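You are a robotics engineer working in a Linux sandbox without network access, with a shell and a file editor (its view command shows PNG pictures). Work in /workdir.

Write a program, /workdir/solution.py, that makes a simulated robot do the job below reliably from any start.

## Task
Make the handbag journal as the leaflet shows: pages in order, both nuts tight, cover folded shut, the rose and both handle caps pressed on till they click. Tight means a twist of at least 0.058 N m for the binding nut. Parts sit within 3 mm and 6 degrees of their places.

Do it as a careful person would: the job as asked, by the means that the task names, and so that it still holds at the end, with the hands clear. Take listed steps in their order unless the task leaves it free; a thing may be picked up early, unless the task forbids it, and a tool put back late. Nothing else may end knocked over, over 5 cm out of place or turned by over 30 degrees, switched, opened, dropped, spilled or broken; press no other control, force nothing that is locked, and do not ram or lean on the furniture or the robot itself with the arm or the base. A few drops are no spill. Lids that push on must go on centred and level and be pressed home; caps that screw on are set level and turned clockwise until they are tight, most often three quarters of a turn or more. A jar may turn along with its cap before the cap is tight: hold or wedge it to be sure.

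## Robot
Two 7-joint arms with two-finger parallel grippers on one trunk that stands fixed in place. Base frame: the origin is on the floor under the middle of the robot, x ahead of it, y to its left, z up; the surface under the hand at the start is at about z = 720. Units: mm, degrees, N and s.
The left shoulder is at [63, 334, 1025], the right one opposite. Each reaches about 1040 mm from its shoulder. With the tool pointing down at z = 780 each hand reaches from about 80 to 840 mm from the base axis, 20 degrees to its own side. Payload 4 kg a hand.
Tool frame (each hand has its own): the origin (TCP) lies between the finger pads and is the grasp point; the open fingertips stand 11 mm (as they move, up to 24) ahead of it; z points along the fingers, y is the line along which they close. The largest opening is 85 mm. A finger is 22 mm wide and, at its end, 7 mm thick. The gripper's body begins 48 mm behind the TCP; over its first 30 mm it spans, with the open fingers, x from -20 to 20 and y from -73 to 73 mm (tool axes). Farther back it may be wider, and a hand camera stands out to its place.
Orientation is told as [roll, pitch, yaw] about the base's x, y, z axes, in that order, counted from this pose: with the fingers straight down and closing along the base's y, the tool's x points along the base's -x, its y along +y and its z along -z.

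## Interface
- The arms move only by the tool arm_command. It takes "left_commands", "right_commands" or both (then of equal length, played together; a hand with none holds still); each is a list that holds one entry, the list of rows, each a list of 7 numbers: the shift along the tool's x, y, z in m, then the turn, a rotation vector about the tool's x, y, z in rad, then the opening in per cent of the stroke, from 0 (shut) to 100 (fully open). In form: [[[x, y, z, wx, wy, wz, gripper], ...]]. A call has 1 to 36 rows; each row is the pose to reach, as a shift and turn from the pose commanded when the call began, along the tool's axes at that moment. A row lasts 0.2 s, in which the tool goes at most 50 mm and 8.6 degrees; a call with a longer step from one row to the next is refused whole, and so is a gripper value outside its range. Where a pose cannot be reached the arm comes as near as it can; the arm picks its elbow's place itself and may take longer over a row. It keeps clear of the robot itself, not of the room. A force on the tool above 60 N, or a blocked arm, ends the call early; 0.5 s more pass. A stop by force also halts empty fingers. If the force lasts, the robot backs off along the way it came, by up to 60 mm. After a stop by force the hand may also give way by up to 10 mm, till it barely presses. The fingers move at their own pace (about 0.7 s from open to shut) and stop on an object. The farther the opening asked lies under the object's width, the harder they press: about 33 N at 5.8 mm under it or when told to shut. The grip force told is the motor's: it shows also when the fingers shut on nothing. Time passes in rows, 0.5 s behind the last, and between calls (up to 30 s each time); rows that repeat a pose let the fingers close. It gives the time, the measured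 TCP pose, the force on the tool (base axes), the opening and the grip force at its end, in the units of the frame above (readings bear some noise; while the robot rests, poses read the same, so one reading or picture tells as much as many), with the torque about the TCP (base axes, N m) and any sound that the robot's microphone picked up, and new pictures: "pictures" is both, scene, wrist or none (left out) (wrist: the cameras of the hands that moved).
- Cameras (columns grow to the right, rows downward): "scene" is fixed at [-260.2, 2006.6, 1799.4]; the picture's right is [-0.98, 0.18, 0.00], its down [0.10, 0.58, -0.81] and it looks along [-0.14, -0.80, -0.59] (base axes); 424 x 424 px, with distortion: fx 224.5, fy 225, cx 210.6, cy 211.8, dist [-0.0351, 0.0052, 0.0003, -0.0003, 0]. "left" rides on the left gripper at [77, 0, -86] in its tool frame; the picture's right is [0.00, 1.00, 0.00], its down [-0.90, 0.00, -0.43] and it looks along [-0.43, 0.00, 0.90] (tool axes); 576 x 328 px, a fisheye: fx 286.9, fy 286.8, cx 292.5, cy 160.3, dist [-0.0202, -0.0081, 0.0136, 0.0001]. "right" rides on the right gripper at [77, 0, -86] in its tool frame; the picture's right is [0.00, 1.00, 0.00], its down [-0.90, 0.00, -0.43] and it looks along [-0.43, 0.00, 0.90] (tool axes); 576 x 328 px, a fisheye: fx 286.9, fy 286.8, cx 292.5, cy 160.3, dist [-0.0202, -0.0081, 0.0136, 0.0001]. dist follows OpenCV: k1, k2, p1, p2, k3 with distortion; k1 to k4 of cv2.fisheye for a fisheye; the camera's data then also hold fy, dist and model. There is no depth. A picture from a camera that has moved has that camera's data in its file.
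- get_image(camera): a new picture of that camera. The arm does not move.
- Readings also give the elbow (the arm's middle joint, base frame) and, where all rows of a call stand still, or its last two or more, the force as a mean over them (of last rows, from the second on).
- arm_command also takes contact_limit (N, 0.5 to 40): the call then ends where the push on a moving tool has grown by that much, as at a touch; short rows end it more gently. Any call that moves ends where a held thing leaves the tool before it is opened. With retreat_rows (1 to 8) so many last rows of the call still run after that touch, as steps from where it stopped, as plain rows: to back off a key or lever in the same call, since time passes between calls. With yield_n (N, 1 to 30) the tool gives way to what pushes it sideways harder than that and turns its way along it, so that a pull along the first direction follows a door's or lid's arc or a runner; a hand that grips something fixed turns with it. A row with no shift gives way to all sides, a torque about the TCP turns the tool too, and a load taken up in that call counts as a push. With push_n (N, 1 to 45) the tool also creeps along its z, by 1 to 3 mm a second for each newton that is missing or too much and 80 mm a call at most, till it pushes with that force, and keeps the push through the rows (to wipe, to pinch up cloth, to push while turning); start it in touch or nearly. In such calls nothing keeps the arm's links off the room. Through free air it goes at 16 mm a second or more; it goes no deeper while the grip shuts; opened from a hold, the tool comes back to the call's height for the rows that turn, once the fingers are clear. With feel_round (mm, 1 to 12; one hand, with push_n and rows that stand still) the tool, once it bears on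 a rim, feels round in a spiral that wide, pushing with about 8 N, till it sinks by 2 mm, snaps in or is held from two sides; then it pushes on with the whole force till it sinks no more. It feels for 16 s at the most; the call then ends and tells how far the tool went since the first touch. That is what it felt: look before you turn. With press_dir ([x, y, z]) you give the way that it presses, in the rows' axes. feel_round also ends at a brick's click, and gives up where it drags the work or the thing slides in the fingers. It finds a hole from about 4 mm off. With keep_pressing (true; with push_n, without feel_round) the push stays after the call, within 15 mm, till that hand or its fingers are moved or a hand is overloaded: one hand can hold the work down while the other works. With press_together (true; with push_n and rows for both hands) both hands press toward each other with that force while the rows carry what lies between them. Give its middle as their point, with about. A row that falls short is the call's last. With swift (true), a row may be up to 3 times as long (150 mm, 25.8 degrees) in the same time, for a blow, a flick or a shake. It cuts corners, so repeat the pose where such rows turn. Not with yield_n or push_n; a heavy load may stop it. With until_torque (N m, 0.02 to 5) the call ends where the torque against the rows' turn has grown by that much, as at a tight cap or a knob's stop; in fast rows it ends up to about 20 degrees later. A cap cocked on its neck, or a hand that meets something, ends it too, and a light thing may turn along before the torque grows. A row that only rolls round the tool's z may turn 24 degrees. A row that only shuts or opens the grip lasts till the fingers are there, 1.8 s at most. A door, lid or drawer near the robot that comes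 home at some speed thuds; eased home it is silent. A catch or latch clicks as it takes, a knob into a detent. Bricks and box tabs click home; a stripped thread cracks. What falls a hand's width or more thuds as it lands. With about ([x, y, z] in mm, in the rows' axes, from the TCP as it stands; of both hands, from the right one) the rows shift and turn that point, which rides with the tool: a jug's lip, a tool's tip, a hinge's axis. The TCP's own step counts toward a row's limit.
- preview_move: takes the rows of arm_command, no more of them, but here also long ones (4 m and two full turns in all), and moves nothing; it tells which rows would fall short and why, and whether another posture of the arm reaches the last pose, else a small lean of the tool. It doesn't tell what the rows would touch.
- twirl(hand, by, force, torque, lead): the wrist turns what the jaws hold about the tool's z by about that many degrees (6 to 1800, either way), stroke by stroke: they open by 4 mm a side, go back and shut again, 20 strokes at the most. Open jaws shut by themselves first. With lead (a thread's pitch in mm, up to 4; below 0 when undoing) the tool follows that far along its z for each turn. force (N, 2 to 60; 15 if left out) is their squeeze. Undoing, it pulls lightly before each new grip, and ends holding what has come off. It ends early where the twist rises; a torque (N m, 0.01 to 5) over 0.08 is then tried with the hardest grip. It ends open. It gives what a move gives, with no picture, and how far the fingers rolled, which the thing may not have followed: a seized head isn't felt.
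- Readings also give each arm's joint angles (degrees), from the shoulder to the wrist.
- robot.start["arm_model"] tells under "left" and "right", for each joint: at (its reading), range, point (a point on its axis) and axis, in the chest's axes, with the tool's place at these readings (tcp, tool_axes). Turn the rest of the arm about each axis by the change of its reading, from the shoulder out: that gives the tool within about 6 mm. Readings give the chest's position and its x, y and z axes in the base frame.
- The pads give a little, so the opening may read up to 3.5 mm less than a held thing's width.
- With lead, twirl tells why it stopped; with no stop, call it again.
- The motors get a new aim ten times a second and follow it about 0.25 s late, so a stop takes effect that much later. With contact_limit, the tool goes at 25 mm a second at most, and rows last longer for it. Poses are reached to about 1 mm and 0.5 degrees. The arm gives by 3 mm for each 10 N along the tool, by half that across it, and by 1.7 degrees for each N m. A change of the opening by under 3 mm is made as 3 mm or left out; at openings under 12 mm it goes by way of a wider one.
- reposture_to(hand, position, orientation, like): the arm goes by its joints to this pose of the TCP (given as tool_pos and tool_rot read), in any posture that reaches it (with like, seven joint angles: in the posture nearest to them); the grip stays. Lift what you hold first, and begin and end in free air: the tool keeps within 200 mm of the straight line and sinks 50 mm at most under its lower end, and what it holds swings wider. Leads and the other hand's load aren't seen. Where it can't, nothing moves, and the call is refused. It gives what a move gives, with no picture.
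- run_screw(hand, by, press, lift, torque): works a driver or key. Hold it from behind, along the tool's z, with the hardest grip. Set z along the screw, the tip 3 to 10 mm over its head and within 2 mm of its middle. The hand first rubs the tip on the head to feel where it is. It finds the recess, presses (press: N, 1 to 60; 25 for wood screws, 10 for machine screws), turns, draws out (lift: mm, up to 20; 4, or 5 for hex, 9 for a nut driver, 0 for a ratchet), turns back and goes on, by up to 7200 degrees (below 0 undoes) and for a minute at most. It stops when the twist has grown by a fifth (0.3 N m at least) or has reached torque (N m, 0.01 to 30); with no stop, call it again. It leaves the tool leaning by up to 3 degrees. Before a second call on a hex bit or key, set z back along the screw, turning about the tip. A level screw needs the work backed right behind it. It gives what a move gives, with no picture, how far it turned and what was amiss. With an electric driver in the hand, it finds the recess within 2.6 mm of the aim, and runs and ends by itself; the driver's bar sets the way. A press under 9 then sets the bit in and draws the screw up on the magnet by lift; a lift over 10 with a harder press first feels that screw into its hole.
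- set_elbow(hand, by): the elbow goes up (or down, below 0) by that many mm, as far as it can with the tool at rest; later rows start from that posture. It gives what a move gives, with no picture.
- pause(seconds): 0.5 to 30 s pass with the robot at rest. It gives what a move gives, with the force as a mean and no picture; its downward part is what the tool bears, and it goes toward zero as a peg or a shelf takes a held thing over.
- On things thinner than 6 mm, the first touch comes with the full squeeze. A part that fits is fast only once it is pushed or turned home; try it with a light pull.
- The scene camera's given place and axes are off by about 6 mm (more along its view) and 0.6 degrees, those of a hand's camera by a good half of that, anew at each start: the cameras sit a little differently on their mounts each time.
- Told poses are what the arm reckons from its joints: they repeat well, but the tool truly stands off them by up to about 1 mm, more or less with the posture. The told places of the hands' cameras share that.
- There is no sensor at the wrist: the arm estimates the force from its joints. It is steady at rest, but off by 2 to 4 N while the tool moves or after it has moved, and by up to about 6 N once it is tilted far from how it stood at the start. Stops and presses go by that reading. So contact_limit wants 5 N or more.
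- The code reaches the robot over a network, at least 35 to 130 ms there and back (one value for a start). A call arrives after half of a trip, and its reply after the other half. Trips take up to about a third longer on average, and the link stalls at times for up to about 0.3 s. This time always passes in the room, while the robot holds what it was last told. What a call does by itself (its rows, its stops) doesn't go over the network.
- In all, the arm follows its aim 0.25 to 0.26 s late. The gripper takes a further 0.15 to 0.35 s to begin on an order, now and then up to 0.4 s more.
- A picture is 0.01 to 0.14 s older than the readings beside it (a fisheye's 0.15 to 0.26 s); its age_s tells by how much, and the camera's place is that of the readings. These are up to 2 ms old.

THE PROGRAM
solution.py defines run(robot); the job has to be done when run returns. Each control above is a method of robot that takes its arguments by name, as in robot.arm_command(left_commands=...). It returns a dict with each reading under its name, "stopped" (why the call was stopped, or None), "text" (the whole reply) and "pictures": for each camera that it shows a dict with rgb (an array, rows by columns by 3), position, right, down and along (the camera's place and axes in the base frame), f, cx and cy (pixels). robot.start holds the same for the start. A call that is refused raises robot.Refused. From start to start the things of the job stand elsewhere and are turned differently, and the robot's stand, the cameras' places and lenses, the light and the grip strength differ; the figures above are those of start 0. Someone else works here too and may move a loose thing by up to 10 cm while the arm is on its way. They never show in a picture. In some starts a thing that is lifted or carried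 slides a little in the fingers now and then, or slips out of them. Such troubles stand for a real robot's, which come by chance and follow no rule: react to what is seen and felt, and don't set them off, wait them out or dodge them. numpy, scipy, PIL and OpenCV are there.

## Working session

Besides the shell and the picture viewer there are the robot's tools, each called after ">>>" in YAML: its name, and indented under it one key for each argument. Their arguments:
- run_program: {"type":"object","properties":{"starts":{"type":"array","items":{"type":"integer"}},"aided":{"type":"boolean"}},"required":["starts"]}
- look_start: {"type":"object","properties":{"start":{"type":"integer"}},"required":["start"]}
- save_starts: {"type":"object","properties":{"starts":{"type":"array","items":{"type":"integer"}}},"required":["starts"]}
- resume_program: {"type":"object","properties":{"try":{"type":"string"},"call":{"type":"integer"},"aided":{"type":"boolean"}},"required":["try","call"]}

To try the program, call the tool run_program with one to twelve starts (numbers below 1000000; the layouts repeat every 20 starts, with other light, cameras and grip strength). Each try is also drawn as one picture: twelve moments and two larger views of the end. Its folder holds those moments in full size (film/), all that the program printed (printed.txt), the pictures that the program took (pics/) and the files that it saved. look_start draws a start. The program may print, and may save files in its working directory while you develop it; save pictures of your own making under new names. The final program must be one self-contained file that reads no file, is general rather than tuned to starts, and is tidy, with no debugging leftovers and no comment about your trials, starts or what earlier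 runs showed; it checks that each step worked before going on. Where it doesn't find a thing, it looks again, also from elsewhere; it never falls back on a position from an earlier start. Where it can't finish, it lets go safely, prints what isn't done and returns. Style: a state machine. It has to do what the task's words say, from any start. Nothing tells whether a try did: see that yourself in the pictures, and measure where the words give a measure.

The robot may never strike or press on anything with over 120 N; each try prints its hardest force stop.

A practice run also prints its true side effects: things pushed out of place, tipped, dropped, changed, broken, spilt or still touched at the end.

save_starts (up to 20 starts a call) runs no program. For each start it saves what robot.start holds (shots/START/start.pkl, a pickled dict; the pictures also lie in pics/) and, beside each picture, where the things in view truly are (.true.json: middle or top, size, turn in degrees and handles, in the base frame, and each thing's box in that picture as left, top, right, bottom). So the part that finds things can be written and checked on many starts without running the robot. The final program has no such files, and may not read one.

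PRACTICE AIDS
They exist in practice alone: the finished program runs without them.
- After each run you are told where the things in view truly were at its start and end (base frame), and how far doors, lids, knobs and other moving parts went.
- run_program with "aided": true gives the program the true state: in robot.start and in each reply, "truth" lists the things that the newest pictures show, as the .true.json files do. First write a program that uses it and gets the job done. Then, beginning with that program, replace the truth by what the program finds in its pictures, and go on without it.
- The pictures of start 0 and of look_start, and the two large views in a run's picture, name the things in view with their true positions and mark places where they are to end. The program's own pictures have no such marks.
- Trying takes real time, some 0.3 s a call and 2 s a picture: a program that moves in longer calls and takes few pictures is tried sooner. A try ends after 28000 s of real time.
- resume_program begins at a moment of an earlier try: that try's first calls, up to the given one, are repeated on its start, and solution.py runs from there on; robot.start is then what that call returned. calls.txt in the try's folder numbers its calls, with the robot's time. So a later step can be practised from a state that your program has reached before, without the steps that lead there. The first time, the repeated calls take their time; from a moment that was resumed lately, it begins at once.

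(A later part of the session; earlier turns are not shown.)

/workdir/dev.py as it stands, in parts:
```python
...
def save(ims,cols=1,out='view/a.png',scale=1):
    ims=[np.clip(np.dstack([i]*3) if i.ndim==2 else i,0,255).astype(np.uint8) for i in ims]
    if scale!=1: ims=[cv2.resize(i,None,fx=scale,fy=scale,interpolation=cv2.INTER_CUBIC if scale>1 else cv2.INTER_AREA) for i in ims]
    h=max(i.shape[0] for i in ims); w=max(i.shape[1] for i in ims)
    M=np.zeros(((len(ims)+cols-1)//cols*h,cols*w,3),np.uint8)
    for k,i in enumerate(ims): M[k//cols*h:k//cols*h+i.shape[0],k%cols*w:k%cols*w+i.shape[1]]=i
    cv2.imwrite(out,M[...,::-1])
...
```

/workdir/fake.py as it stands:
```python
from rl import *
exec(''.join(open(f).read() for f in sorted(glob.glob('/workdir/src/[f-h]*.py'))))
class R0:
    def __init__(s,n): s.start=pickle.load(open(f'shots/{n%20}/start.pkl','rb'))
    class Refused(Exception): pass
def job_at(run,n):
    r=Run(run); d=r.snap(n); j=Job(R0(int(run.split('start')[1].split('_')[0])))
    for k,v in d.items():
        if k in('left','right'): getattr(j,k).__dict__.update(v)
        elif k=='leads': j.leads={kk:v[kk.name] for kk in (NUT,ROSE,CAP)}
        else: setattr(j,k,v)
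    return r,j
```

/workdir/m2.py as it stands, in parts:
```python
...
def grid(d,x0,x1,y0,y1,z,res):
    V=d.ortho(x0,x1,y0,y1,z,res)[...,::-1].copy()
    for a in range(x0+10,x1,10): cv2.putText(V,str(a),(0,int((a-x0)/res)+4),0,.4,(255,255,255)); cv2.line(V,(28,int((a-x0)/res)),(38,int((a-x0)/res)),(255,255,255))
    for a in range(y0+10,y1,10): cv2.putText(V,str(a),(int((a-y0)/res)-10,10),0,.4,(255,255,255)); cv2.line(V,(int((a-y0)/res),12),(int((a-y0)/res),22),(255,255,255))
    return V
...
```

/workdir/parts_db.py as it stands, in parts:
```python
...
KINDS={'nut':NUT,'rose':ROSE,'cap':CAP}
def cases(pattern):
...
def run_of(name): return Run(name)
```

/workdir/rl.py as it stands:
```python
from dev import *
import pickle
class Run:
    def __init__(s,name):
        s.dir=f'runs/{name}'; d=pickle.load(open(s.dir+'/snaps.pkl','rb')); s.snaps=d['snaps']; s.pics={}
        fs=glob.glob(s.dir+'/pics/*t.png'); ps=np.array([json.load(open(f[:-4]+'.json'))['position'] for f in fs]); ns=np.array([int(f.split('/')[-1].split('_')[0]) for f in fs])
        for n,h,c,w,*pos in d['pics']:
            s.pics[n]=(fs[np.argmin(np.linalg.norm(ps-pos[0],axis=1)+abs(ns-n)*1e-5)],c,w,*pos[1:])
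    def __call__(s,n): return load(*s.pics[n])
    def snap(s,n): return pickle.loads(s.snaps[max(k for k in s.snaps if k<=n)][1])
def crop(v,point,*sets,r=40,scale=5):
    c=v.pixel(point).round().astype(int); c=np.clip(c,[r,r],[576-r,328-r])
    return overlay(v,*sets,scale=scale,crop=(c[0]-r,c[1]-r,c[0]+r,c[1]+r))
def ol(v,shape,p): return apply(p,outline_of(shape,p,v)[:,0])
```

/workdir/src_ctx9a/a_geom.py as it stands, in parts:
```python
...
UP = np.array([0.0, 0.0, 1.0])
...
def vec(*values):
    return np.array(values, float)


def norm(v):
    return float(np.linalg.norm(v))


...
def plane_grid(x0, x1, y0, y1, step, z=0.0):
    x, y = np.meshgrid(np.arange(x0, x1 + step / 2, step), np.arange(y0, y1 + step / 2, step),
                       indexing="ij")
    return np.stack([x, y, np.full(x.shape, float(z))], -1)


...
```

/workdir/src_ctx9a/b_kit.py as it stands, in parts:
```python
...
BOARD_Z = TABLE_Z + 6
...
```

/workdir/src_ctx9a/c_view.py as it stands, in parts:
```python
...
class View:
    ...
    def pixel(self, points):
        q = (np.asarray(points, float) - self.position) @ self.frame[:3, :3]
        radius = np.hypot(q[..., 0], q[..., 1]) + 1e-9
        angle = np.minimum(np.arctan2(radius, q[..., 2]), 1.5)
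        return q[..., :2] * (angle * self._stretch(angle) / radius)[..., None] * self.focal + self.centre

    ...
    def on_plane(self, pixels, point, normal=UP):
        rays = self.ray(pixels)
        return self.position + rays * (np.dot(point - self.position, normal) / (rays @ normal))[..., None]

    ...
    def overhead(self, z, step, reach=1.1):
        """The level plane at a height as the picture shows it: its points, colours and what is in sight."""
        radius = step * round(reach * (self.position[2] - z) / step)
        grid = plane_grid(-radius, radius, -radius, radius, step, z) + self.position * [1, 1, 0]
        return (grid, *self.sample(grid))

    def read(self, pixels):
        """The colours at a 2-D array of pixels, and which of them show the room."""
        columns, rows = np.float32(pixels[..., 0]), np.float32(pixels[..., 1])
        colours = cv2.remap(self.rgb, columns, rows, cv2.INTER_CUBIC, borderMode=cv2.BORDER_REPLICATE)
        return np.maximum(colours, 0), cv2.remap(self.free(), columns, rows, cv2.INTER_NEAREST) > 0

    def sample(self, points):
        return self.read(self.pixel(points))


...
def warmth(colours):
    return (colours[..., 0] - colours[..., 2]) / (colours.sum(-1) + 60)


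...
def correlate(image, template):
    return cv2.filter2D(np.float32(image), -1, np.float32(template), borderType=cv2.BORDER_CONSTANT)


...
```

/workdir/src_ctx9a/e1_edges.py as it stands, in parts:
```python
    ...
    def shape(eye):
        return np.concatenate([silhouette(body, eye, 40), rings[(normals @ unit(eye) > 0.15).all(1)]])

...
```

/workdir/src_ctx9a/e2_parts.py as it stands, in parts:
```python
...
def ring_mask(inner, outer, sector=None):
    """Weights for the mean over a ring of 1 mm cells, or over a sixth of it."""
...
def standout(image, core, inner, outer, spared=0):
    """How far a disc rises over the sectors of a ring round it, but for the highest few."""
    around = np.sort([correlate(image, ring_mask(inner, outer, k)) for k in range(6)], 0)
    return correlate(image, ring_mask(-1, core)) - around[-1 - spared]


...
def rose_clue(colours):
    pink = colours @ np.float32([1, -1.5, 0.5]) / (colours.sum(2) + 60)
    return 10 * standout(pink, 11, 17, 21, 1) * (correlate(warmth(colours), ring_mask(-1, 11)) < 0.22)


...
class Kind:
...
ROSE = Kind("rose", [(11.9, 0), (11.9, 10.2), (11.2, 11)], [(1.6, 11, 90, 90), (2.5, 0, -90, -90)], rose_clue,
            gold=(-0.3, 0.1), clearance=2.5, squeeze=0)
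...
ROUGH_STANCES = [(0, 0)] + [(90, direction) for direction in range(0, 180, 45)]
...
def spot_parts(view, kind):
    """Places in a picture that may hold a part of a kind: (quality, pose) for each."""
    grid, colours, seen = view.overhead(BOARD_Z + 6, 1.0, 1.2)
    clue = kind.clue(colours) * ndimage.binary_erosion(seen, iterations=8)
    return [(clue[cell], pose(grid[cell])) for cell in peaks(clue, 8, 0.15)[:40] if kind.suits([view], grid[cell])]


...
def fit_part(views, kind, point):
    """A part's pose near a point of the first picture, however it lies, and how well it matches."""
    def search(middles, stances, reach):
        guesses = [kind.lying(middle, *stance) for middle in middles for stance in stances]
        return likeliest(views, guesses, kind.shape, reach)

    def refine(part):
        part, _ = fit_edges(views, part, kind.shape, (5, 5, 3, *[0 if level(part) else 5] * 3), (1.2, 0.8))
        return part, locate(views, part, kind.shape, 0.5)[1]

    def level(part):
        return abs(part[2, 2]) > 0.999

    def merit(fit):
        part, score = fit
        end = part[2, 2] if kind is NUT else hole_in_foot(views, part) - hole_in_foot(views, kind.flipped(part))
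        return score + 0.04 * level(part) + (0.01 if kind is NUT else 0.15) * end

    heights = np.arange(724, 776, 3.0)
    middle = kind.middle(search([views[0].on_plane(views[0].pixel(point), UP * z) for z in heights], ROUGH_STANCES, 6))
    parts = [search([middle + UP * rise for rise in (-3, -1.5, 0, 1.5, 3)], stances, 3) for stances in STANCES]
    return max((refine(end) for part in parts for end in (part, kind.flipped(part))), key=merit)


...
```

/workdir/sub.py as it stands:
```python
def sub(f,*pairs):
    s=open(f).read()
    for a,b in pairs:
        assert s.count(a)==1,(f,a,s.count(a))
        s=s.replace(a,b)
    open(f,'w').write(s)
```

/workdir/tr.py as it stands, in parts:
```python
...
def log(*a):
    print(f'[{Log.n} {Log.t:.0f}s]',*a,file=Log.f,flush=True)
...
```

```bash
cd /workdir && awk '/== MAKE_ROOM/{c++} c>=1 && c<=3' runs/032_start201/log.txt | grep "rose\|==\|XX" | cut -c1-190 | head -70; cat parts_db.py; cat t_leads.py
```

```text
[433 1006s] == MAKE_ROOM real 2800
[437 1016s]    leads rose V437 [(0.46, 371, 487), (0.43, 544, 279), (0.43, 577, 313), (0.42, 388, 492), (0.42, 607, 279), (0.26, 638, 251)]
[438 1018s]    leads rose V438 [(0.63, 399, 492), (0.47, 634, 313), (0.46, 371, 487), (0.44, 572, 311), (0.44, 606, 282), (0.43, 544, 279)]
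[439 1021s]    leads rose V439 [(0.88, 382, 482), (0.65, 558, 56), (0.63, 399, 492), (0.47, 634, 313), (0.44, 572, 311), (0.44, 606, 282)]
[444 1032s]    fit_part ['V441', 'V444'] rose [369.17, 487.79, 732.0] -> [([381.0, 491.4, 735.3], 0.0, 0.0), 0.32]
[450 1050s]    fit_part ['V441', 'V444', 'V447', 'V450'] rose [369.17, 487.79, 732.0] -> [([380.4, 490.8, 735.0], 0.0, 0.0), 0.26]
[450 1050s]    leads rose V441 [(0.65, 558, 56), (0.63, 399, 492), (0.59, 369, 487), (0.47, 634, 313), (0.44, 572, 311), (0.44, 606, 282)]
[452 1059s]    leads rose V452 [(0.65, 558, 56), (0.63, 399, 492), (0.59, 369, 487), (0.54, 639, 251), (0.54, 635, 317), (0.52, 576, 249)]
[453 1062s]    leads rose V453 [(0.65, 558, 56), (0.63, 399, 492), (0.59, 369, 487), (0.54, 639, 251), (0.54, 635, 317), (0.52, 576, 249)]
[454 1064s]    leads rose V454 [(0.65, 558, 56), (0.63, 399, 492), (0.59, 369, 487), (0.54, 639, 251), (0.54, 635, 317), (0.52, 576, 249)]
[459 1073s]    fit_part ['V456', 'V459'] rose [557.97, 59.45, 732.0] -> [([562.0, 68.7, 730.3], 1.3, 90.1), 0.23]
[465 1090s]    fit_part ['V456', 'V459', 'V462', 'V465'] rose [557.97, 59.45, 732.0] -> [([563.0, 56.2, 731.9], -5.6, 66.8), 0.19]
[465 1090s]    leads rose V456 [(0.63, 399, 492), (0.6, 588, 95), (0.59, 369, 487), (0.54, 639, 251), (0.54, 635, 317), (0.52, 576, 249)]
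[468 1102s]    leads rose V468 [(0.6, 588, 95), (0.59, 369, 487), (0.54, 639, 251), (0.54, 635, 317), (0.52, 576, 249), (0.52, 606, 251)]
[474 1112s]    fit_part ['V471', 'V474'] rose [588.37, 94.99, 732.0] -> [([582.7, 93.0, 734.2], -1.8, 93.0), 0.23]
[480 1127s]    fit_part ['V471', 'V474', 'V477', 'V480'] rose [588.37, 94.99, 732.0] -> [([582.5, 93.1, 733.2], 0.2, 65.2), 0.15]
[480 1127s]    leads rose V471 [(0.59, 369, 487), (0.54, 639, 251), (0.54, 635, 317), (0.52, 576, 249), (0.52, 606, 251), (0.51, 590, 58)]
[483 1138s]    leads rose V483 [(0.54, 639, 251), (0.54, 635, 317), (0.52, 576, 249), (0.52, 606, 251), (0.51, 590, 58), (0.51, 584, 125)]
[489 1150s]    fit_part ['V486', 'V489'] rose [639.36, 250.65, 732.0] -> [([635.4, 261.4, 734.5], 0.7, 88.8), 0.24]
[495 1165s]    fit_part ['V486', 'V489', 'V492', 'V495'] rose [639.36, 250.65, 732.0] -> [([634.8, 257.5, 724.3], -3.1, 21.0), 0.17]
[495 1165s]    leads rose V486 [(0.54, 635, 317), (0.52, 576, 249), (0.52, 606, 251), (0.51, 590, 58), (0.51, 584, 125), (0.51, 604, 283)]
[501 1180s]    fit_part ['V498', 'V501'] rose [635.41, 317.46, 732.0] -> [([636.0, 317.0, 725.0], 0.0, 0.0), 0.21]
[501 1180s]    leads rose V498 [(0.55, 635, 317), (0.52, 576, 249), (0.52, 606, 251), (0.51, 590, 58), (0.51, 584, 125), (0.51, 604, 283)]
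[507 1192s]    fit_part ['V504', 'V507'] rose [576.51, 249.97, 732.0] -> [([573.7, 258.7, 753.1], 0.9, 88.0), 0.17]
[507 1192s]    leads rose V504 [(0.55, 545, 248), (0.52, 606, 250), (0.51, 590, 58), (0.51, 543, 284), (0.51, 584, 125), (0.51, 604, 283)]
[513 1204s]    fit_part ['V510', 'V513'] rose [544.71, 249.18, 732.0] -> [([550.8, 258.2, 726.8], 1.9, 90.3), 0.28]
[519 1218s]    fit_part ['V510', 'V513', 'V516', 'V519'] rose [544.71, 249.18, 732.0] -> [([537.4, 246.6, 725.7], 1.1, 89.1), 0.16]
[519 1218s]    leads rose V510 [(0.55, 607, 252), (0.54, 544, 249), (0.51, 590, 58), (0.51, 543, 284), (0.51, 584, 125), (0.51, 604, 283)]
[525 1232s]    fit_part ['V522', 'V525'] rose [606.73, 252.26, 732.0] -> [([612.5, 242.1, 771.8], 0.1, 89.0), 0.27]
[528 1244s]    fit_part ['V522', 'V525', 'V527', 'V528'] rose [606.73, 252.26, 732.0] -> [([602.4, 260.3, 727.2], 0.5, 90.7), 0.18]
[528 1244s]    leads rose V522 [(0.55, 606, 252), (0.54, 544, 249), (0.52, 576, 250), (0.51, 590, 58), (0.51, 543, 284), (0.51, 584, 125)]
[533 1258s]    fit_part ['V530', 'V533'] rose [590.39, 59.89, 732.0] -> [([594.3, 65.0, 724.1], 0.0, 0.0), 0.12]
[533 1258s]    leads rose V530 [(0.53, 622, 62), (0.51, 618, 88), (0.51, 543, 284), (0.51, 584, 125), (0.51, 604, 283), (0.51, 559, 57)]
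[539 1270s]    fit_part ['V536', 'V539'] rose [619.44, 63.83, 732.0] -> [([626.0, 71.2, 752.5], -0.6, 90.7), 0.18]
[539 1270s]    leads rose V536 [(0.51, 618, 88), (0.51, 543, 284), (0.51, 584, 125), (0.51, 604, 283), (0.51, 559, 57), (0.5, 588, 94)]
[545 1282s]    fit_part ['V542', 'V545'] rose [619.31, 88.41, 732.0] -> [([617.2, 86.0, 757.8], -1.0, 113.9), 0.22]
[550 1295s]    fit_part ['V542', 'V545', 'V548', 'V550'] rose [619.31, 88.41, 732.0] -> [([617.8, 75.0, 757.8], 6.0, 64.8), 0.13]
[550 1295s]    leads rose V542 [(0.52, 588, 95), (0.51, 543, 284), (0.51, 584, 125), (0.51, 604, 283), (0.51, 559, 57), (0.5, 573, 316)]
[555 1310s]    fit_part ['V552', 'V555'] rose [544.05, 284.55, 732.0] -> [([536.4, 291.0, 725.1], -20.7, 19.4), 0.2]
[555 1310s]    leads rose V552 [(0.61, 638, 254), (0.58, 546, 249), (0.56, 578, 250), (0.51, 584, 125), (0.51, 606, 283), (0.51, 559, 57)]
[561 1324s]    fit_part ['V558', 'V561'] rose [584.88, 123.2, 732.0] -> [([587.8, 135.1, 771.3], 0.1, 91.2), 0.19]
[561 1324s]    leads rose V558 [(0.53, 584, 123), (0.51, 606, 283), (0.51, 559, 57), (0.5, 637, 318), (0.5, 573, 316), (0.48, 544, 284)]
[567 1337s]    fit_part ['V564', 'V567'] rose [607.72, 287.66, 732.0] -> [([605.5, 298.0, 723.3], 1.3, 92.9), 0.21]
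[567 1337s]    leads rose V564 [(0.6, 639, 253), (0.56, 544, 249), (0.54, 606, 251), (0.51, 542, 285), (0.51, 559, 57), (0.5, 637, 318)]
[567 1337s] XX Trouble no loose rose was found
[569 1342s] == MAKE_ROOM real 3174
[570 1345s]    leads rose V570 [(0.48, 312, 326), (0.29, 323, 410), (0.27, 310, 411), (0.27, 542, 347), (0.27, 445, 208), (0.23, 560, 158)]
[571 1348s]    leads rose V571 [(0.48, 312, 326), (0.47, 575, 310), (0.46, 544, 276), (0.46, 371, 487), (0.44, 609, 281), (0.44, 388, 492)]
[572 1350s]    leads rose V572 [(0.93, 383, 483), (0.62, 557, 56), (0.48, 312, 326), (0.47, 575, 310), (0.46, 544, 276), (0.46, 371, 487)]
[574 1354s]    leads rose V574 [(0.62, 557, 56), (0.54, 368, 488), (0.48, 312, 326), (0.47, 575, 310), (0.46, 544, 276), (0.44, 609, 281)]
[576 1358s]    leads rose V576 [(0.68, 398, 492), (0.62, 557, 56), (0.54, 368, 488), (0.48, 312, 326), (0.48, 634, 313), (0.47, 575, 310)]
[577 1360s]    leads rose V577 [(0.68, 398, 492), (0.62, 557, 56), (0.55, 606, 252), (0.54, 368, 488), (0.52, 639, 252), (0.5, 576, 250)]
[578 1364s]    leads rose V578 [(0.68, 398, 492), (0.62, 557, 56), (0.55, 606, 252), (0.54, 368, 488), (0.52, 639, 252), (0.5, 576, 250)]
[579 1366s]    leads rose V579 [(0.68, 398, 492), (0.62, 557, 56), (0.55, 606, 252), (0.54, 368, 488), (0.52, 639, 252), (0.5, 576, 250)]
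[584 1376s]    fit_part ['V581', 'V584'] rose [388.68, 491.77, 732.0] -> [([378.9, 490.8, 726.9], 0.0, 0.0), 0.54]
[587 1384s] == FOLD_FRONT real 3209
[621 1452s] == FOLD_FLAP real 3366
[641 1490s] == PRESS_ROSE real 3482
[647 1502s]    fit_part ['V644', 'V647'] rose [369.75, 487.88, 732.0] -> [([369.6, 492.4, 774.5], 145.5, 91.6), 0.25]
[651 1519s]    fit_part ['V644', 'V647', 'V650', 'V651'] rose [369.75, 487.88, 732.0] -> [([379.7, 490.8, 737.0], 0.0, 0.0), 0.24]
[651 1519s]    leads rose V644 [(0.7, 369, 487), (0.62, 557, 56), (0.55, 606, 252), (0.52, 639, 252), (0.5, 576, 250), (0.49, 607, 287)]
[652 1527s]    leads rose V652 [(0.7, 369, 487), (0.62, 557, 56), (0.55, 606, 252), (0.52, 639, 252), (0.5, 576, 250), (0.49, 607, 287)]
[653 1529s]    leads rose V653 [(0.7, 369, 487), (0.62, 557, 56), (0.55, 606, 252), (0.52, 639, 252), (0.5, 576, 250), (0.49, 607, 287)]
[654 1532s]    leads rose V654 [(0.7, 369, 487), (0.62, 557, 56), (0.6, 400, 492), (0.55, 606, 252), (0.52, 639, 252), (0.5, 576, 250)]
[655 1534s]    leads rose V655 [(0.89, 382, 483), (0.7, 369, 487), (0.62, 557, 56), (0.6, 400, 492), (0.55, 606, 252), (0.52, 639, 252)]
[660 1545s]    fit_part ['V657', 'V660'] rose [369.88, 487.37, 732.0] -> [([380.4, 490.7, 731.6], 0.0, 0.0), 0.36]
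[666 1564s]    fit_part ['V657', 'V660', 'V663', 'V666'] rose [369.88, 487.37, 732.0] -> [([381.4, 490.4, 734.7], 0.0, 0.0), 0.27]
[666 1564s]    leads rose V657 [(0.7, 369, 487), (0.62, 557, 56), (0.6, 400, 492), (0.55, 606, 252), (0.52, 639, 252), (0.5, 576, 250)]
[668 1574s]    leads rose V668 [(0.7, 369, 487), (0.64, 400, 484), (0.62, 557, 56), (0.55, 606, 252), (0.52, 639, 252), (0.5, 576, 250)]
[673 1584s]    fit_part ['V670', 'V673'] rose [368.66, 486.97, 732.0] -> [([386.3, 486.8, 760.0], -87.3, 89.0), 0.27]
from fake import *
import ast
KINDS={'nut':NUT,'rose':ROSE,'cap':CAP}
def cases(pattern):
    out=[]
    for d in sorted(glob.glob('runs/'+pattern)):
        name=d.split('/')[-1]
        if not os.path.exists(d+'/snaps.pkl'): continue
        rows={}
        for l in open(d+'/log.txt'):
            m=re.search(r"fit_part (\[.*?\]) (\w+) (\[.*?\]) -> (.*)",l)
            if m:
                ns=[int(v[1:]) for v in ast.literal_eval(m[1])]; res=ast.literal_eval(m[4])
                rows[ns[0]]=(name,m[2],ns,vec(*ast.literal_eval(m[3])),res)
        out+=rows.values()
    return out
import os
@functools.lru_cache(None)
def run_of(name): return Run(name)
from rl import *
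def truth(s,kind):
    T=[]
    for f in glob.glob(f'shots/{s%20}/pics/*.true.json'):
        d=json.load(open(f)); d=d if isinstance(d,list) else d.get('things',d)
        T+=[t['centre'][:2] for t in d if kind in t['name'] and 'centre' in t]
    return np.unique(np.array(T),axis=0)
for d in sorted(glob.glob(f'runs/{sys.argv[1]}_*')):
    s=int(d.split('start')[1]); L=open(d+'/log.txt').read().split('\n'); out=[]
    for kind in('nut','rose','cap'):
        T=truth(s,kind); seen={}; fits=[]
        for l in L:
            m=re.search(rf'leads {kind} V(\d+) (\[.*\])',l)
            if m:
                for q,x,y in eval(m[2]):
                    i=np.linalg.norm(T-(x,y),axis=1); k=int(i.argmin()) if i.min()<12 else -1
                    if q<2: seen.setdefault(k,[]).append(q)
            m=re.search(rf'fit_part \[(.*?)\] {kind} \[(.*?)\] -> .*, ([\d.]+)\]$',l)
            if m:
                i=np.linalg.norm(T-eval(m[2])[:2],axis=1).min(); fits.append(('T' if i<12 else 'f')+m[3][1:]+("'" if m[1].count('V')>2 else ''))
        nf=[f for f in fits if f[0]=='f']
        out.append(f"{kind}: true {[v[0] for k,v in seen.items() if k>=0]} false<={max(seen.get(-1,[0]))} {' '.join(f for f in fits if f[0]=='T')} nf{len(nf)}")
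    print(s,' | '.join(out))
```

```bash
cd /workdir && cat > x1.py <<'E'
from rl import *
r=Run('032_start201'); ims=[]
for n in (437,439,441,644):
    v=r(n); grid,col,seen=v.overhead(BOARD_Z+6,1.0,1.2)
    i,j=np.unravel_index(np.linalg.norm(grid[...,:2]-(379,491),axis=2).argmin(),seen.shape)
    s=np.s_[i-30:i+30,j-30:j+30]
    pink = col @ np.float32([1, -1.5, 0.5]) / (col.sum(2) + 60)
    ims+=[col[s],128+pink[s]*1000,rose_clue(col)[s]*400,standout(pink,11,17,21,1)[s]*4000,255.*(correlate(warmth(col), ring_mask(-1, 11)) < 0.22)[s]]
    print(col[i,j],col[i+10,j],col[i-20,j],col[i,j+20],col[i,j-20])
save(ims,5,scale=3)
E
python x1.py
```

```text
[249.69 227.19 239.4 ] [237.09 181.92 199.13] [200.4  152.1   90.51] [202.27 201.67 188.49] [190.27 187.23 176.39]
[254.92 230.86 245.67] [244.36 179.67 199.27] [232.54 178.59  98.57] [222.52 215.7  207.74] [180.43 173.2  163.19]
[255.9  235.68 249.57] [256.13 246.38 257.25] [155.13 112.22  67.27] [207.02 202.8  190.91] [190.31 189.49 176.64]
[221.86 157.54 179.92] [226.22 176.39 191.11] [153.23 105.49  57.99] [200.7  197.02 183.57] [187.52 183.73 173.92]
```

View /workdir/view/a.png

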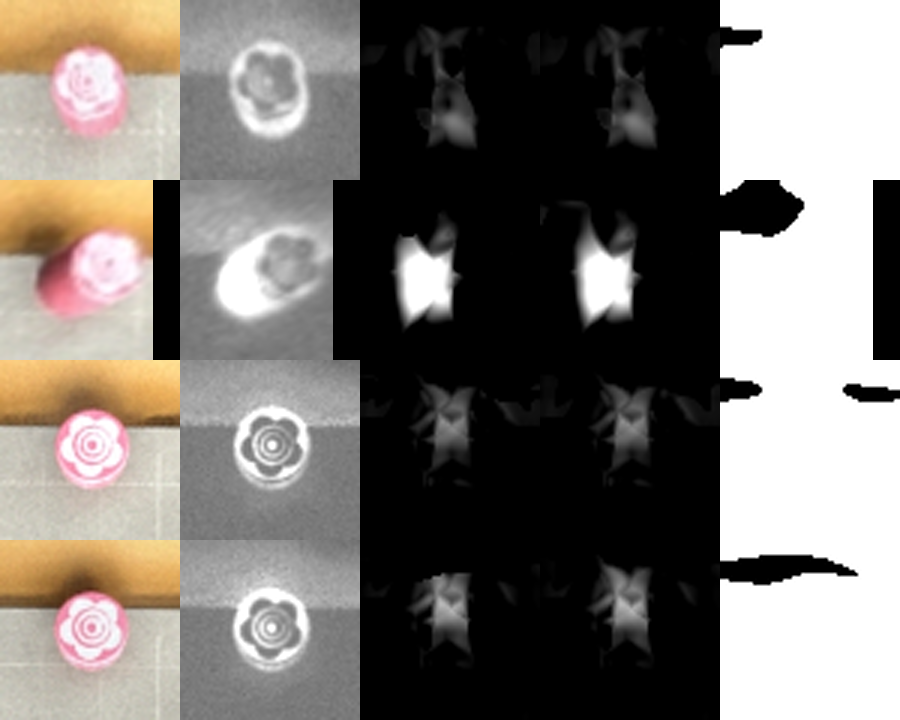

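```bash
cd /workdir && cat > t_rose.py <<'E'
from parts_db import *
from multiprocessing import Pool
def views(kind):
    out=[]
    for d in sorted(glob.glob('runs/03[12]_*')+glob.glob('runs/02[6-9]_*')):
        name=d.split('/')[-1]
        if not os.path.exists(d+'/snaps.pkl'): continue
        pend=[]
        for l in open(d+'/log.txt'):
            m=re.search(rf"leads {kind} V(\d+)",l)
            if m: pend.append(int(m[1]))
            m=re.search(rf"fit_part (\[.*?\]) {kind} (\[.*?\]) -> (.*)",l)
            if m:
                ns=[int(v[1:]) for v in ast.literal_eval(m[1])]; res=ast.literal_eval(m[3])
                if res[1]>0.42:
                    out+=[(name,n,vec(*res[0][0])) for n in sorted(set(pend+ns[:1]))]; pend=[]
            if 'XX' in l and 'no loose' not in l: pend=[]
    return out
def mk(w,core,clip):
    def clue(colours):
        pink = colours @ np.float32([1, -1-w, w]) / (colours.sum(2) + 60)
        if clip is not None: pink=np.clip(pink,clip,None)
        return 10 * standout(pink, core, 17, 21, 1) * (correlate(warmth(colours), ring_mask(-1, 11)) < 0.22)
    return clue
V=[mk(.5,11,None),mk(.8,12,None),mk(.8,12,0),mk(1,12,0),mk(1,12,None),mk(1.2,12,0)]
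def one(a):
    name,n,T=a
    try: v=run_of(name)(n)
    except KeyError: return None
    if not v.sample(T[None,None]+plane_grid(-14,14,-14,14,7))[1].all() or norm((v.position-T)[:2])>1.1*(v.position[2]-T[2]): return None
    row=[]
    for c in V:
        ROSE.clue=c; sp=spot_parts(v,ROSE)
        t=[(q,norm((p[:3,3]-T)[:2])) for q,p in sp if norm((p[:3,3]-T)[:2])<20]; f=[q for q,p in sp if norm((p[:3,3]-T)[:2])>=20]
        row.append((*(max(t) if t else (0,20)),max(f,default=0)))
    return name,n,row
if __name__=='__main__':
    A=views('rose'); print(len(A))
    R=[r for r in Pool(8).map(one,A) if r]
    M=np.array([r[2] for r in R]); print(M.shape)
    for k in range(len(V)): print(k,'true',np.percentile(M[:,k,0],(0,10,50)),'off',np.percentile(M[:,k,1],(50,90,100)),'false',np.percentile(M[:,k,2],(50,90,100)),'wins',(M[:,k,0]>M[:,k,2]).mean())
    for r in R:
        if r[2][0][0]<0.3 or r[2][2][0]<0.3: print(r[0],r[1],np.round(r[2],2).tolist())
E
nproc; timeout 550 python t_rose.py
```

```text
2
182
(133, 6, 3)
0 true [0.   0.35 0.82] off [ 3.55  9.57 20.  ] false [0.   1.32 1.42] wins 0.7593984962406015
1 true [0.2  0.55 0.88] off [1.97 5.54 9.91] false [0.   1.33 1.42] wins 0.7969924812030075
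2 true [0.19 0.55 0.88] off [1.97 5.54 9.91] false [0.   0.86 0.99] wins 0.8571428571428571
3 true [0.2  0.59 0.9 ] off [1.84 5.45 9.91] false [0.   0.91 1.03] wins 0.8721804511278195
4 true [0.23 0.63 0.92] off [1.84 5.45 9.91] false [0.   1.44 1.54] wins 0.7969924812030075
5 true [0.22 0.63 0.96] off [1.82 5.45 9.91] false [0.   0.96 1.08] wins 0.8721804511278195
028_start46 122 [[0.21, 10.14, 0.88], [0.2, 9.41, 0.91], [0.19, 6.98, 0.52], [0.2, 2.98, 0.55], [0.23, 1.98, 1.03], [0.22, 2.98, 0.59]]
032_start201 483 [[0.0, 20.0, 0.15], [0.54, 4.28, 0.2], [0.52, 4.28, 0.18], [0.59, 1.64, 0.16], [0.66, 1.64, 0.22], [0.63, 1.64, 0.0]]
032_start201 571 [[0.29, 9.6, 1.03], [0.55, 2.96, 1.05], [0.54, 2.96, 0.59], [0.62, 3.57, 0.62], [0.73, 3.81, 1.16], [0.67, 2.93, 0.64]]
032_start201 574 [[0.28, 10.49, 0.0], [0.54, 3.21, 0.0], [0.53, 3.21, 0.0], [0.58, 3.21, 0.0], [0.62, 2.25, 0.0], [0.61, 2.25, 0.0]]
032_start201 581 [[0.24, 9.82, 0.0], [0.57, 3.39, 0.0], [0.55, 3.39, 0.0], [0.63, 0.78, 0.0], [0.72, 1.78, 0.0], [0.67, 0.78, 0.0]]
032_start204 314 [[0.22, 3.33, 1.42], [0.31, 2.74, 1.42], [0.3, 2.74, 0.87], [0.33, 2.74, 0.91], [0.34, 2.74, 1.53], [0.36, 2.58, 0.95]]
```

```bash
cd /workdir && python - <<'E'
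from sub import sub
sub('src/e2_parts.py',
('''    pink = colours @ np.float32([1, -1.5, 0.5]) / (colours.sum(2) + 60)
    return 10 * standout(pink, 11, 17, 21, 1)''','''    pink = np.maximum(colours @ np.float32([1, -2, 1]), 0) / (colours.sum(2) + 60)
    return 10 * standout(pink, 12, 17, 21, 1)'''),
('''    heights = np.arange(724, 776, 3.0)
    middle = kind.middle(search([views[0].on_plane(views[0].pixel(point), UP * z) for z in heights], ROUGH_STANCES, 6))
''','''    ray = [views[0].on_plane(views[0].pixel(point), UP * z) for z in range(724, 776, 3)]
    middle = kind.middle(search(ray, ROUGH_STANCES, 3 + kind.radius // 2))
'''))
E
cat > x1.py <<'E'
from fake import *
ims=[]
for name,ns,n0 in (('032_start201',(570,571,572,576,577,578),569),('032_start203',(607,608,609,610,611,612),606)):
    r=Run(name); b=r.snap(n0)['block'][:3,3]; print(b)
    g=plane_grid(-420,200,-620,620,2,732)+b*[1,1,0]; acc=np.zeros(g.shape); cnt=np.zeros(g.shape[:2])
    for n in ns:
        v=r(n); c,s=v.sample(g); s=s&(abs(g-v.position)[...,:2].max(2)<1.2*(v.position[2]-732)); s=ndimage.binary_erosion(s,iterations=6)
        acc+=c*s[...,None]; cnt+=s; print(n,(v.position-b).round())
    ims.append(acc/np.maximum(cnt,1)[...,None])
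save(ims,1,scale=1.5)
E
python x1.py
```

```text
[602.38 188.63 734.  ]
570 [-230.  233.  230.]
571 [-91. 331. 232.]
572 [-91.  41. 232.]
576 [ 69. 331. 232.]
577 [ 69.  41. 231.]
578 [ -91. -229.  231.]
[502.99 112.03 734.  ]
607 [ -95. -329.  230.]
608 [  65. -329.  229.]
609 [-95. -39. 229.]
610 [ 65. -39. 228.]
611 [-106.  206.  229.]
612 [ 32. 193. 228.]
```

View /workdir/view/a.png

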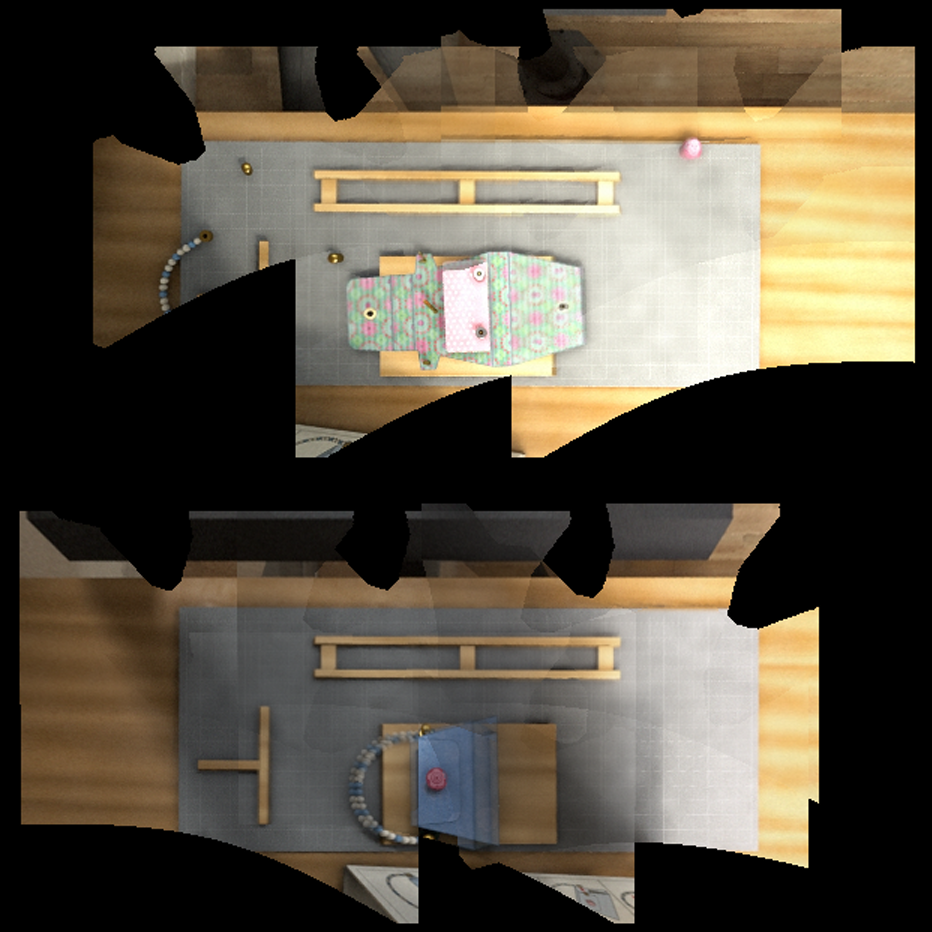

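```bash
cd /workdir && python - <<'E'
import glob,re,ast,numpy as np
rows={}
for d in sorted(glob.glob('runs/0[23]*')):
    try: L=open(d+'/log.txt').read().split('\n')
    except: continue
    for i,l in enumerate(L[:-1]):
        m=re.search(r"fit_part (\[.*?\]) (\w+) (\[.*?\]) -> (.*)",l)
        if not m: continue
        t=re.search(r"true (\[.*?\]) yaw (\S+) tilt (\S+) \| fit (\[.*?\]) dir (\S+) tilt (\S+)",L[i+1])
        ns=ast.literal_eval(m[1]); sc=ast.literal_eval(m[4])[1]
        if t:
            dist=np.linalg.norm(np.subtract(eval(t[1]),eval(t[4])))
            rows[d,ns[0]]=(m[2],len(ns),sc,round(dist,1),t[3],t[6],d[5:],ns[0])
for k in('nut','rose','cap'):
    R=[r for r in rows.values() if r[0]==k]
    print(k,'true',[(r[2],r[1],r[4],r[6][:3]) for r in sorted(R,key=lambda r:r[2]) if r[3]<4][:14])
    print(k,'false',[(r[2],r[1],r[3],r[6],r[7]) for r in sorted(R,key=lambda r:-r[2]) if r[3]>=4][:10])
E
python t_leads.py 032 | cut -c1-330
```

```text
nut true [(0.38, 4, '90', '028'), (0.42, 2, '0', '028'), (0.45, 2, '0', '028'), (0.46, 2, '0', '028'), (0.47, 2, '0', '028'), (0.48, 2, '0', '028'), (0.48, 2, '180', '028'), (0.5, 2, '0', '028'), (0.51, 2, '180', '028'), (0.52, 2, '0', '028'), (0.54, 2, '180', '028')]
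nut false [(0.46, 2, np.float64(94.8), '028_start43', 'V169'), (0.45, 2, np.float64(179.9), '028_start43', 'V127'), (0.44, 2, np.float64(198.9), '028_start44', 'V340'), (0.43, 4, np.float64(200.3), '028_start44', 'V328'), (0.39, 4, np.float64(180.9), '028_start43', 'V111'), (0.31, 4, np.float64(13.4), '028_start44', 'V177'), (0.31, 4, np.float64(308.3), '028_start44', 'V232'), (0.3, 4, np.float64(124.4), '028_start44', 'V346'), (0.3, 4, np.float64(188.6), '028_start44', 'V497'), (0.29, 4, np.float64(218.9), '028_start43', 'V157')]
rose true [(0.46, 4, '84', '028'), (0.46, 4, '84', '028'), (0.52, 2, '0', '028'), (0.53, 2, '0', '028'), (0.57, 2, '0', '028'), (0.57, 2, '0', '028'), (0.57, 2, '0', '028'), (0.57, 2, '0', '028'), (0.58, 2, '0', '028'), (0.59, 2, '0', '028'), (0.6, 2, '0', '028'), (0.61, 2, '0', '028'), (0.61, 2, '0', '028'), (0.61, 2, '0', '028')]
rose false [(0.49, 2, np.float64(4.2), '028_start58', 'V177')]
cap true [(0.35, 4, '87', '028'), (0.46, 2, '0', '028'), (0.49, 2, '0', '028'), (0.54, 2, '0', '028'), (0.55, 2, '0', '028'), (0.55, 2, '0', '028'), (0.55, 2, '0', '028'), (0.56, 2, '0', '028'), (0.56, 2, '0', '028')]
cap false []
200 nut: true [1.2, 1.25] false<=0.8 T.48 T.46 nf0 | rose: true [1.22] false<=0.48 T.62 T.64 T.61 nf0 | cap: true [1.11, 0.82] false<=0 T.49 T.5 nf0
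201 nut: true [1.19, 1.2] false<=1.06 T.57 T.6 nf21 | rose: true [0.46] false<=0.68 T.32 T.26' T.54 T.25 T.24' T.36 T.27' T.27 T.43' nf19 | cap: true [1.29, 1.23] false<=0 T.55 T.57 nf0
202 nut: true [1.13, 1.3] false<=1.11 T.53 T.27 T.15' nf29 | rose: true [0.94] false<=0.53 T.58 T.6 nf0 | cap: true [1.26, 1.19] false<=0 T.52 T.54 nf0
203 nut: true [1.23, 1.22] false<=1.01 T.56 T.56 nf20 | rose: true [0.89] false<=0.54 T.59 T.58 nf0 | cap: true [1.14] false<=1.21 T.53 nf1
204 nut: true [1.24, 1.12] false<=1.1 T.51 T.46 nf6 | rose: true [0.7] false<=0.47 T.57 T.56 T.58 nf0 | cap: true [1.19, 1.08] false<=0 T.56 T.51 nf0
205 nut: true [1.2, 1.17] false<=1.05 T.53 T.54 nf8 | rose: true [1.25] false<=0.47 T.66 T.67 nf0 | cap: true [0.93, 1.12] false<=0 T.5 T.51 nf0
206 nut: true [1.17, 1.1] false<=1.24 T.5 T.29 T.16' nf4 | rose: true [0.58] false<=0.83 T.65 T.64 nf0 | cap: true [1.14, 0.85] false<=0 T.49 T.42 nf0
207 nut: true [0.78, 1.18] false<=0.69 T.52 T.55 nf0 | rose: true [0.68] false<=0.58 T.55 T.48 T.6 nf0 | cap: true [1.21, 1.01] false<=1.31 T.57 T.53 nf7
208 nut: true [1.11, 1.12] false<=0.84 T.47 T.55 nf0 | rose: true [] false<=1.34  nf2 | cap: true [1.22, 1.2] false<=0 T.52 T.56 nf0
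209 nut: true [1.32, 1.11] false<=1.05 T.53 T.51 nf4 | rose: true [1.28] false<=0.47 T.65 T.65 nf0 | cap: true [1.16, 1.02] false<=0.68 T.5 T.46 nf0
210 nut: true [1.19] false<=1.12 T.56 nf1 | rose: true [1.02] false<=0.45 T.58 T.57 T.62 nf0 | cap: true [1.15, 0.99] false<=0 T.53 T.52 nf0
211 nut: true [1.04, 1.13] false<=0.63 T.49 T.5 T.52 nf0 | rose: true [1.21] false<=0.45 T.6 T.59 nf0 | cap: true [1.18, 0.73] false<=1.16 T.54 T.32 T.36' nf1
```

```bash
cd /workdir && cat > x1.py <<'E'
from parts_db import *
ims=[];k=0
for c in cases('028*4[345]')+cases('032*'):
    name,kind,ns,pt,res=c
    if kind=='rose' or res[1]<0.29 or (res[1]>0.47 and len(ns)==2): continue
    r=run_of(name); K=KINDS[kind]
    try: vs=[r(n) for n in ns]
    except KeyError: continue
    print(k,name,kind,ns,pt.round(),res); k+=1
    ims+=[crop(v,vec(*res[0][0]),r=30,scale=1) for v in vs[:2]]
save(ims,12,scale=1.6)
E
python x1.py
```

```text
0 028_start43 nut [55, 58] [350. 356. 732.] [([349.5, 355.1, 724.8], 0.0, 0.0), 0.46]
1 028_start43 nut [111, 114, 117, 120] [324.  87. 732.] [([318.5, 82.3, 734.1], 1.9, 66.2), 0.39]
2 028_start43 nut [127, 130] [322.  88. 732.] [([317.3, 84.1, 732.9], -71.8, 90.6), 0.45]
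3 028_start43 nut [157, 160, 163, 166] [301.  46. 732.] [([300.7, 48.4, 727.9], 1.6, 23.1), 0.29]
4 028_start43 nut [169, 172] [351. 152. 732.] [([356.2, 157.9, 739.8], -29.8, 91.9), 0.46]
5 028_start44 nut [155, 158, 161, 164] [428. 236. 732.] [([435.2, 239.3, 733.1], 3.4, 88.8), 0.38]
6 028_start44 nut [177, 180, 183, 186] [428. 236. 732.] [([426.5, 233.5, 731.6], -3.4, 64.0), 0.31]
7 028_start44 nut [232, 235, 238, 241] [403. -70. 732.] [([396.7, -65.8, 734.3], 0.8, 96.2), 0.31]
8 028_start44 nut [328, 331, 333, 334] [374.  54. 732.] [([362.9, 47.9, 734.3], 47.0, 90.7), 0.43]
9 028_start44 nut [340, 343] [374.  54. 732.] [([370.1, 49.7, 730.7], -58.5, 91.8), 0.44]
10 028_start44 nut [346, 349, 351, 352] [405. 116. 732.] [([396.6, 117.1, 734.2], -2.5, 59.9), 0.3]
11 028_start44 nut [497, 500, 503, 506] [411.  50. 732.] [([414.7, 48.8, 730.7], -32.4, 94.7), 0.3]
12 028_start45 nut [36, 39] [450. 314. 732.] [([450.2, 313.6, 726.1], 0.0, 0.0), 0.42]
13 028_start45 nut [58, 61] [602. 394. 732.] [([602.1, 393.8, 725.0], 0.0, 0.0), 0.47]
14 028_start45 nut [181, 184] [564. 111. 732.] [([566.3, 109.9, 735.1], 0.0, 0.0), 0.45]
15 028_start45 nut [381, 384] [384.  52. 732.] [([388.8, 53.0, 736.9], -2.4, 81.3), 0.29]
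16 032_start200 nut [178, 181] [587. 419. 732.] [([587.3, 418.3, 725.2], 0.0, 0.0), 0.46]
17 032_start201 nut [191, 194, 196, 197] [453. 387. 732.] [([447.0, 393.2, 732.3], 1.2, 85.2), 0.31]
18 032_start201 nut [203, 206, 208, 209] [453. 387. 732.] [([446.8, 392.6, 733.1], -1.2, 91.7), 0.31]
19 032_start201 nut [215, 218, 220, 221] [453. 387. 732.] [([447.3, 384.7, 733.5], -1.3, 88.6), 0.31]
20 032_start203 nut [307, 310] [321. -57. 732.] [([310.7, -53.0, 732.9], -14.5, 92.8), 0.4]
21 032_start204 nut [149, 152, 155, 158] [406. 276. 732.] [([402.1, 280.7, 734.6], 0.1, 90.9), 0.3]
22 032_start204 nut [186, 189] [578. 252. 732.] [([577.4, 251.1, 727.0], 0.0, 0.0), 0.46]
23 032_start205 nut [160, 163, 166, 169] [444. 274. 732.] [([449.2, 273.6, 729.4], 9.0, 83.9), 0.42]
24 032_start206 nut [148, 151] [361. 236. 732.] [([359.9, 235.3, 758.1], 119.1, 95.4), 0.38]
25 032_start206 cap [456, 459] [ 263. -362.  732.] [([263.2, -362.9, 719.5], 0.0, 0.0), 0.42]
26 032_start207 cap [540, 543] [349. -58. 732.] [([344.5, -58.0, 758.6], -2.9, 99.0), 0.3]
27 032_start208 nut [123, 126] [464. 347. 732.] [([463.7, 347.8, 725.9], 0.0, 0.0), 0.47]
28 032_start209 nut [169, 172] [455. 174. 732.] [([465.9, 170.2, 729.3], 165.4, 85.8), 0.33]
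29 032_start209 cap [523, 526] [ 348. -234.  732.] [([350.0, -233.9, 719.4], 0.0, 0.0), 0.46]
30 032_start211 cap [481, 484, 487, 490] [ 314. -393.  732.] [([320.2, -392.8, 726.1], -46.2, 88.6), 0.36]
```

View /workdir/view/a.png

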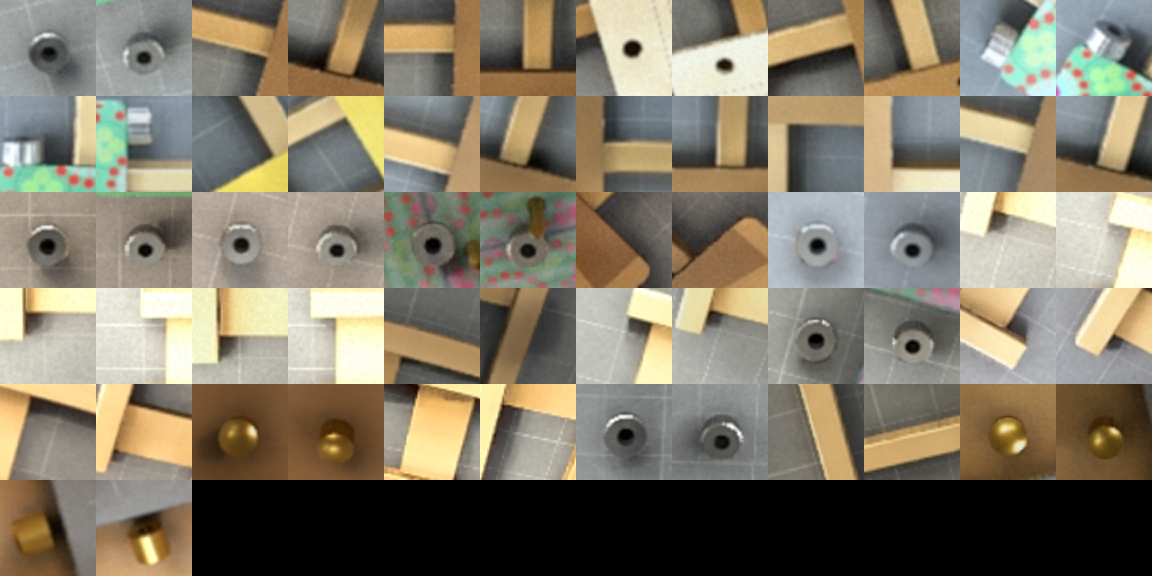

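```bash
cd /workdir && cat > x1.py <<'E'
from parts_db import *
from multiprocessing import Pool
def one(c):
    name,kind,ns,pt,res=c
    r=run_of(name); K=KINDS[kind]
    try: vs=[r(n) for n in ns]
    except KeyError: return None
    part,sc=fit_part(vs,K,pt)
    return name,kind,ns,part,sc
if __name__=='__main__':
    C=[c for c in cases('028*')+cases('032*')+cases('031*') if c[4][1]>=0.25 and not (c[4][1]>0.53 and len(c[2])==2)]
    print(len(C))
    R=[r for r in Pool(2).map(one,C) if r]
    pickle.dump(R,open('fits.pkl','wb'))
E
timeout 570 python x1.py
```

```text
123
```

```bash
cd /workdir && ls -la fits.pkl; pgrep -af x1.py; diff -r src src_ctx9a
```

```text
-rw-r--r-- 1 agent agent 24697 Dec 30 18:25 fits.pkl
diff -r src/e2_parts.py src_ctx9a/e2_parts.py
28,29c28,29
<     pink = np.maximum(colours @ np.float32([1, -2, 1]), 0) / (colours.sum(2) + 60)
<     return 10 * standout(pink, 12, 17, 21, 1) * (correlate(warmth(colours), ring_mask(-1, 11)) < 0.22)
---
>     pink = colours @ np.float32([1, -1.5, 0.5]) / (colours.sum(2) + 60)
>     return 10 * standout(pink, 11, 17, 21, 1) * (correlate(warmth(colours), ring_mask(-1, 11)) < 0.22)
127,128c127,128
<     ray = [views[0].on_plane(views[0].pixel(point), UP * z) for z in range(724, 776, 3)]
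<     middle = kind.middle(search(ray, ROUGH_STANCES, 3 + kind.radius // 2))
---
>     heights = np.arange(724, 776, 3.0)
>     middle = kind.middle(search([views[0].on_plane(views[0].pixel(point), UP * z) for z in heights], ROUGH_STANCES, 6))
```

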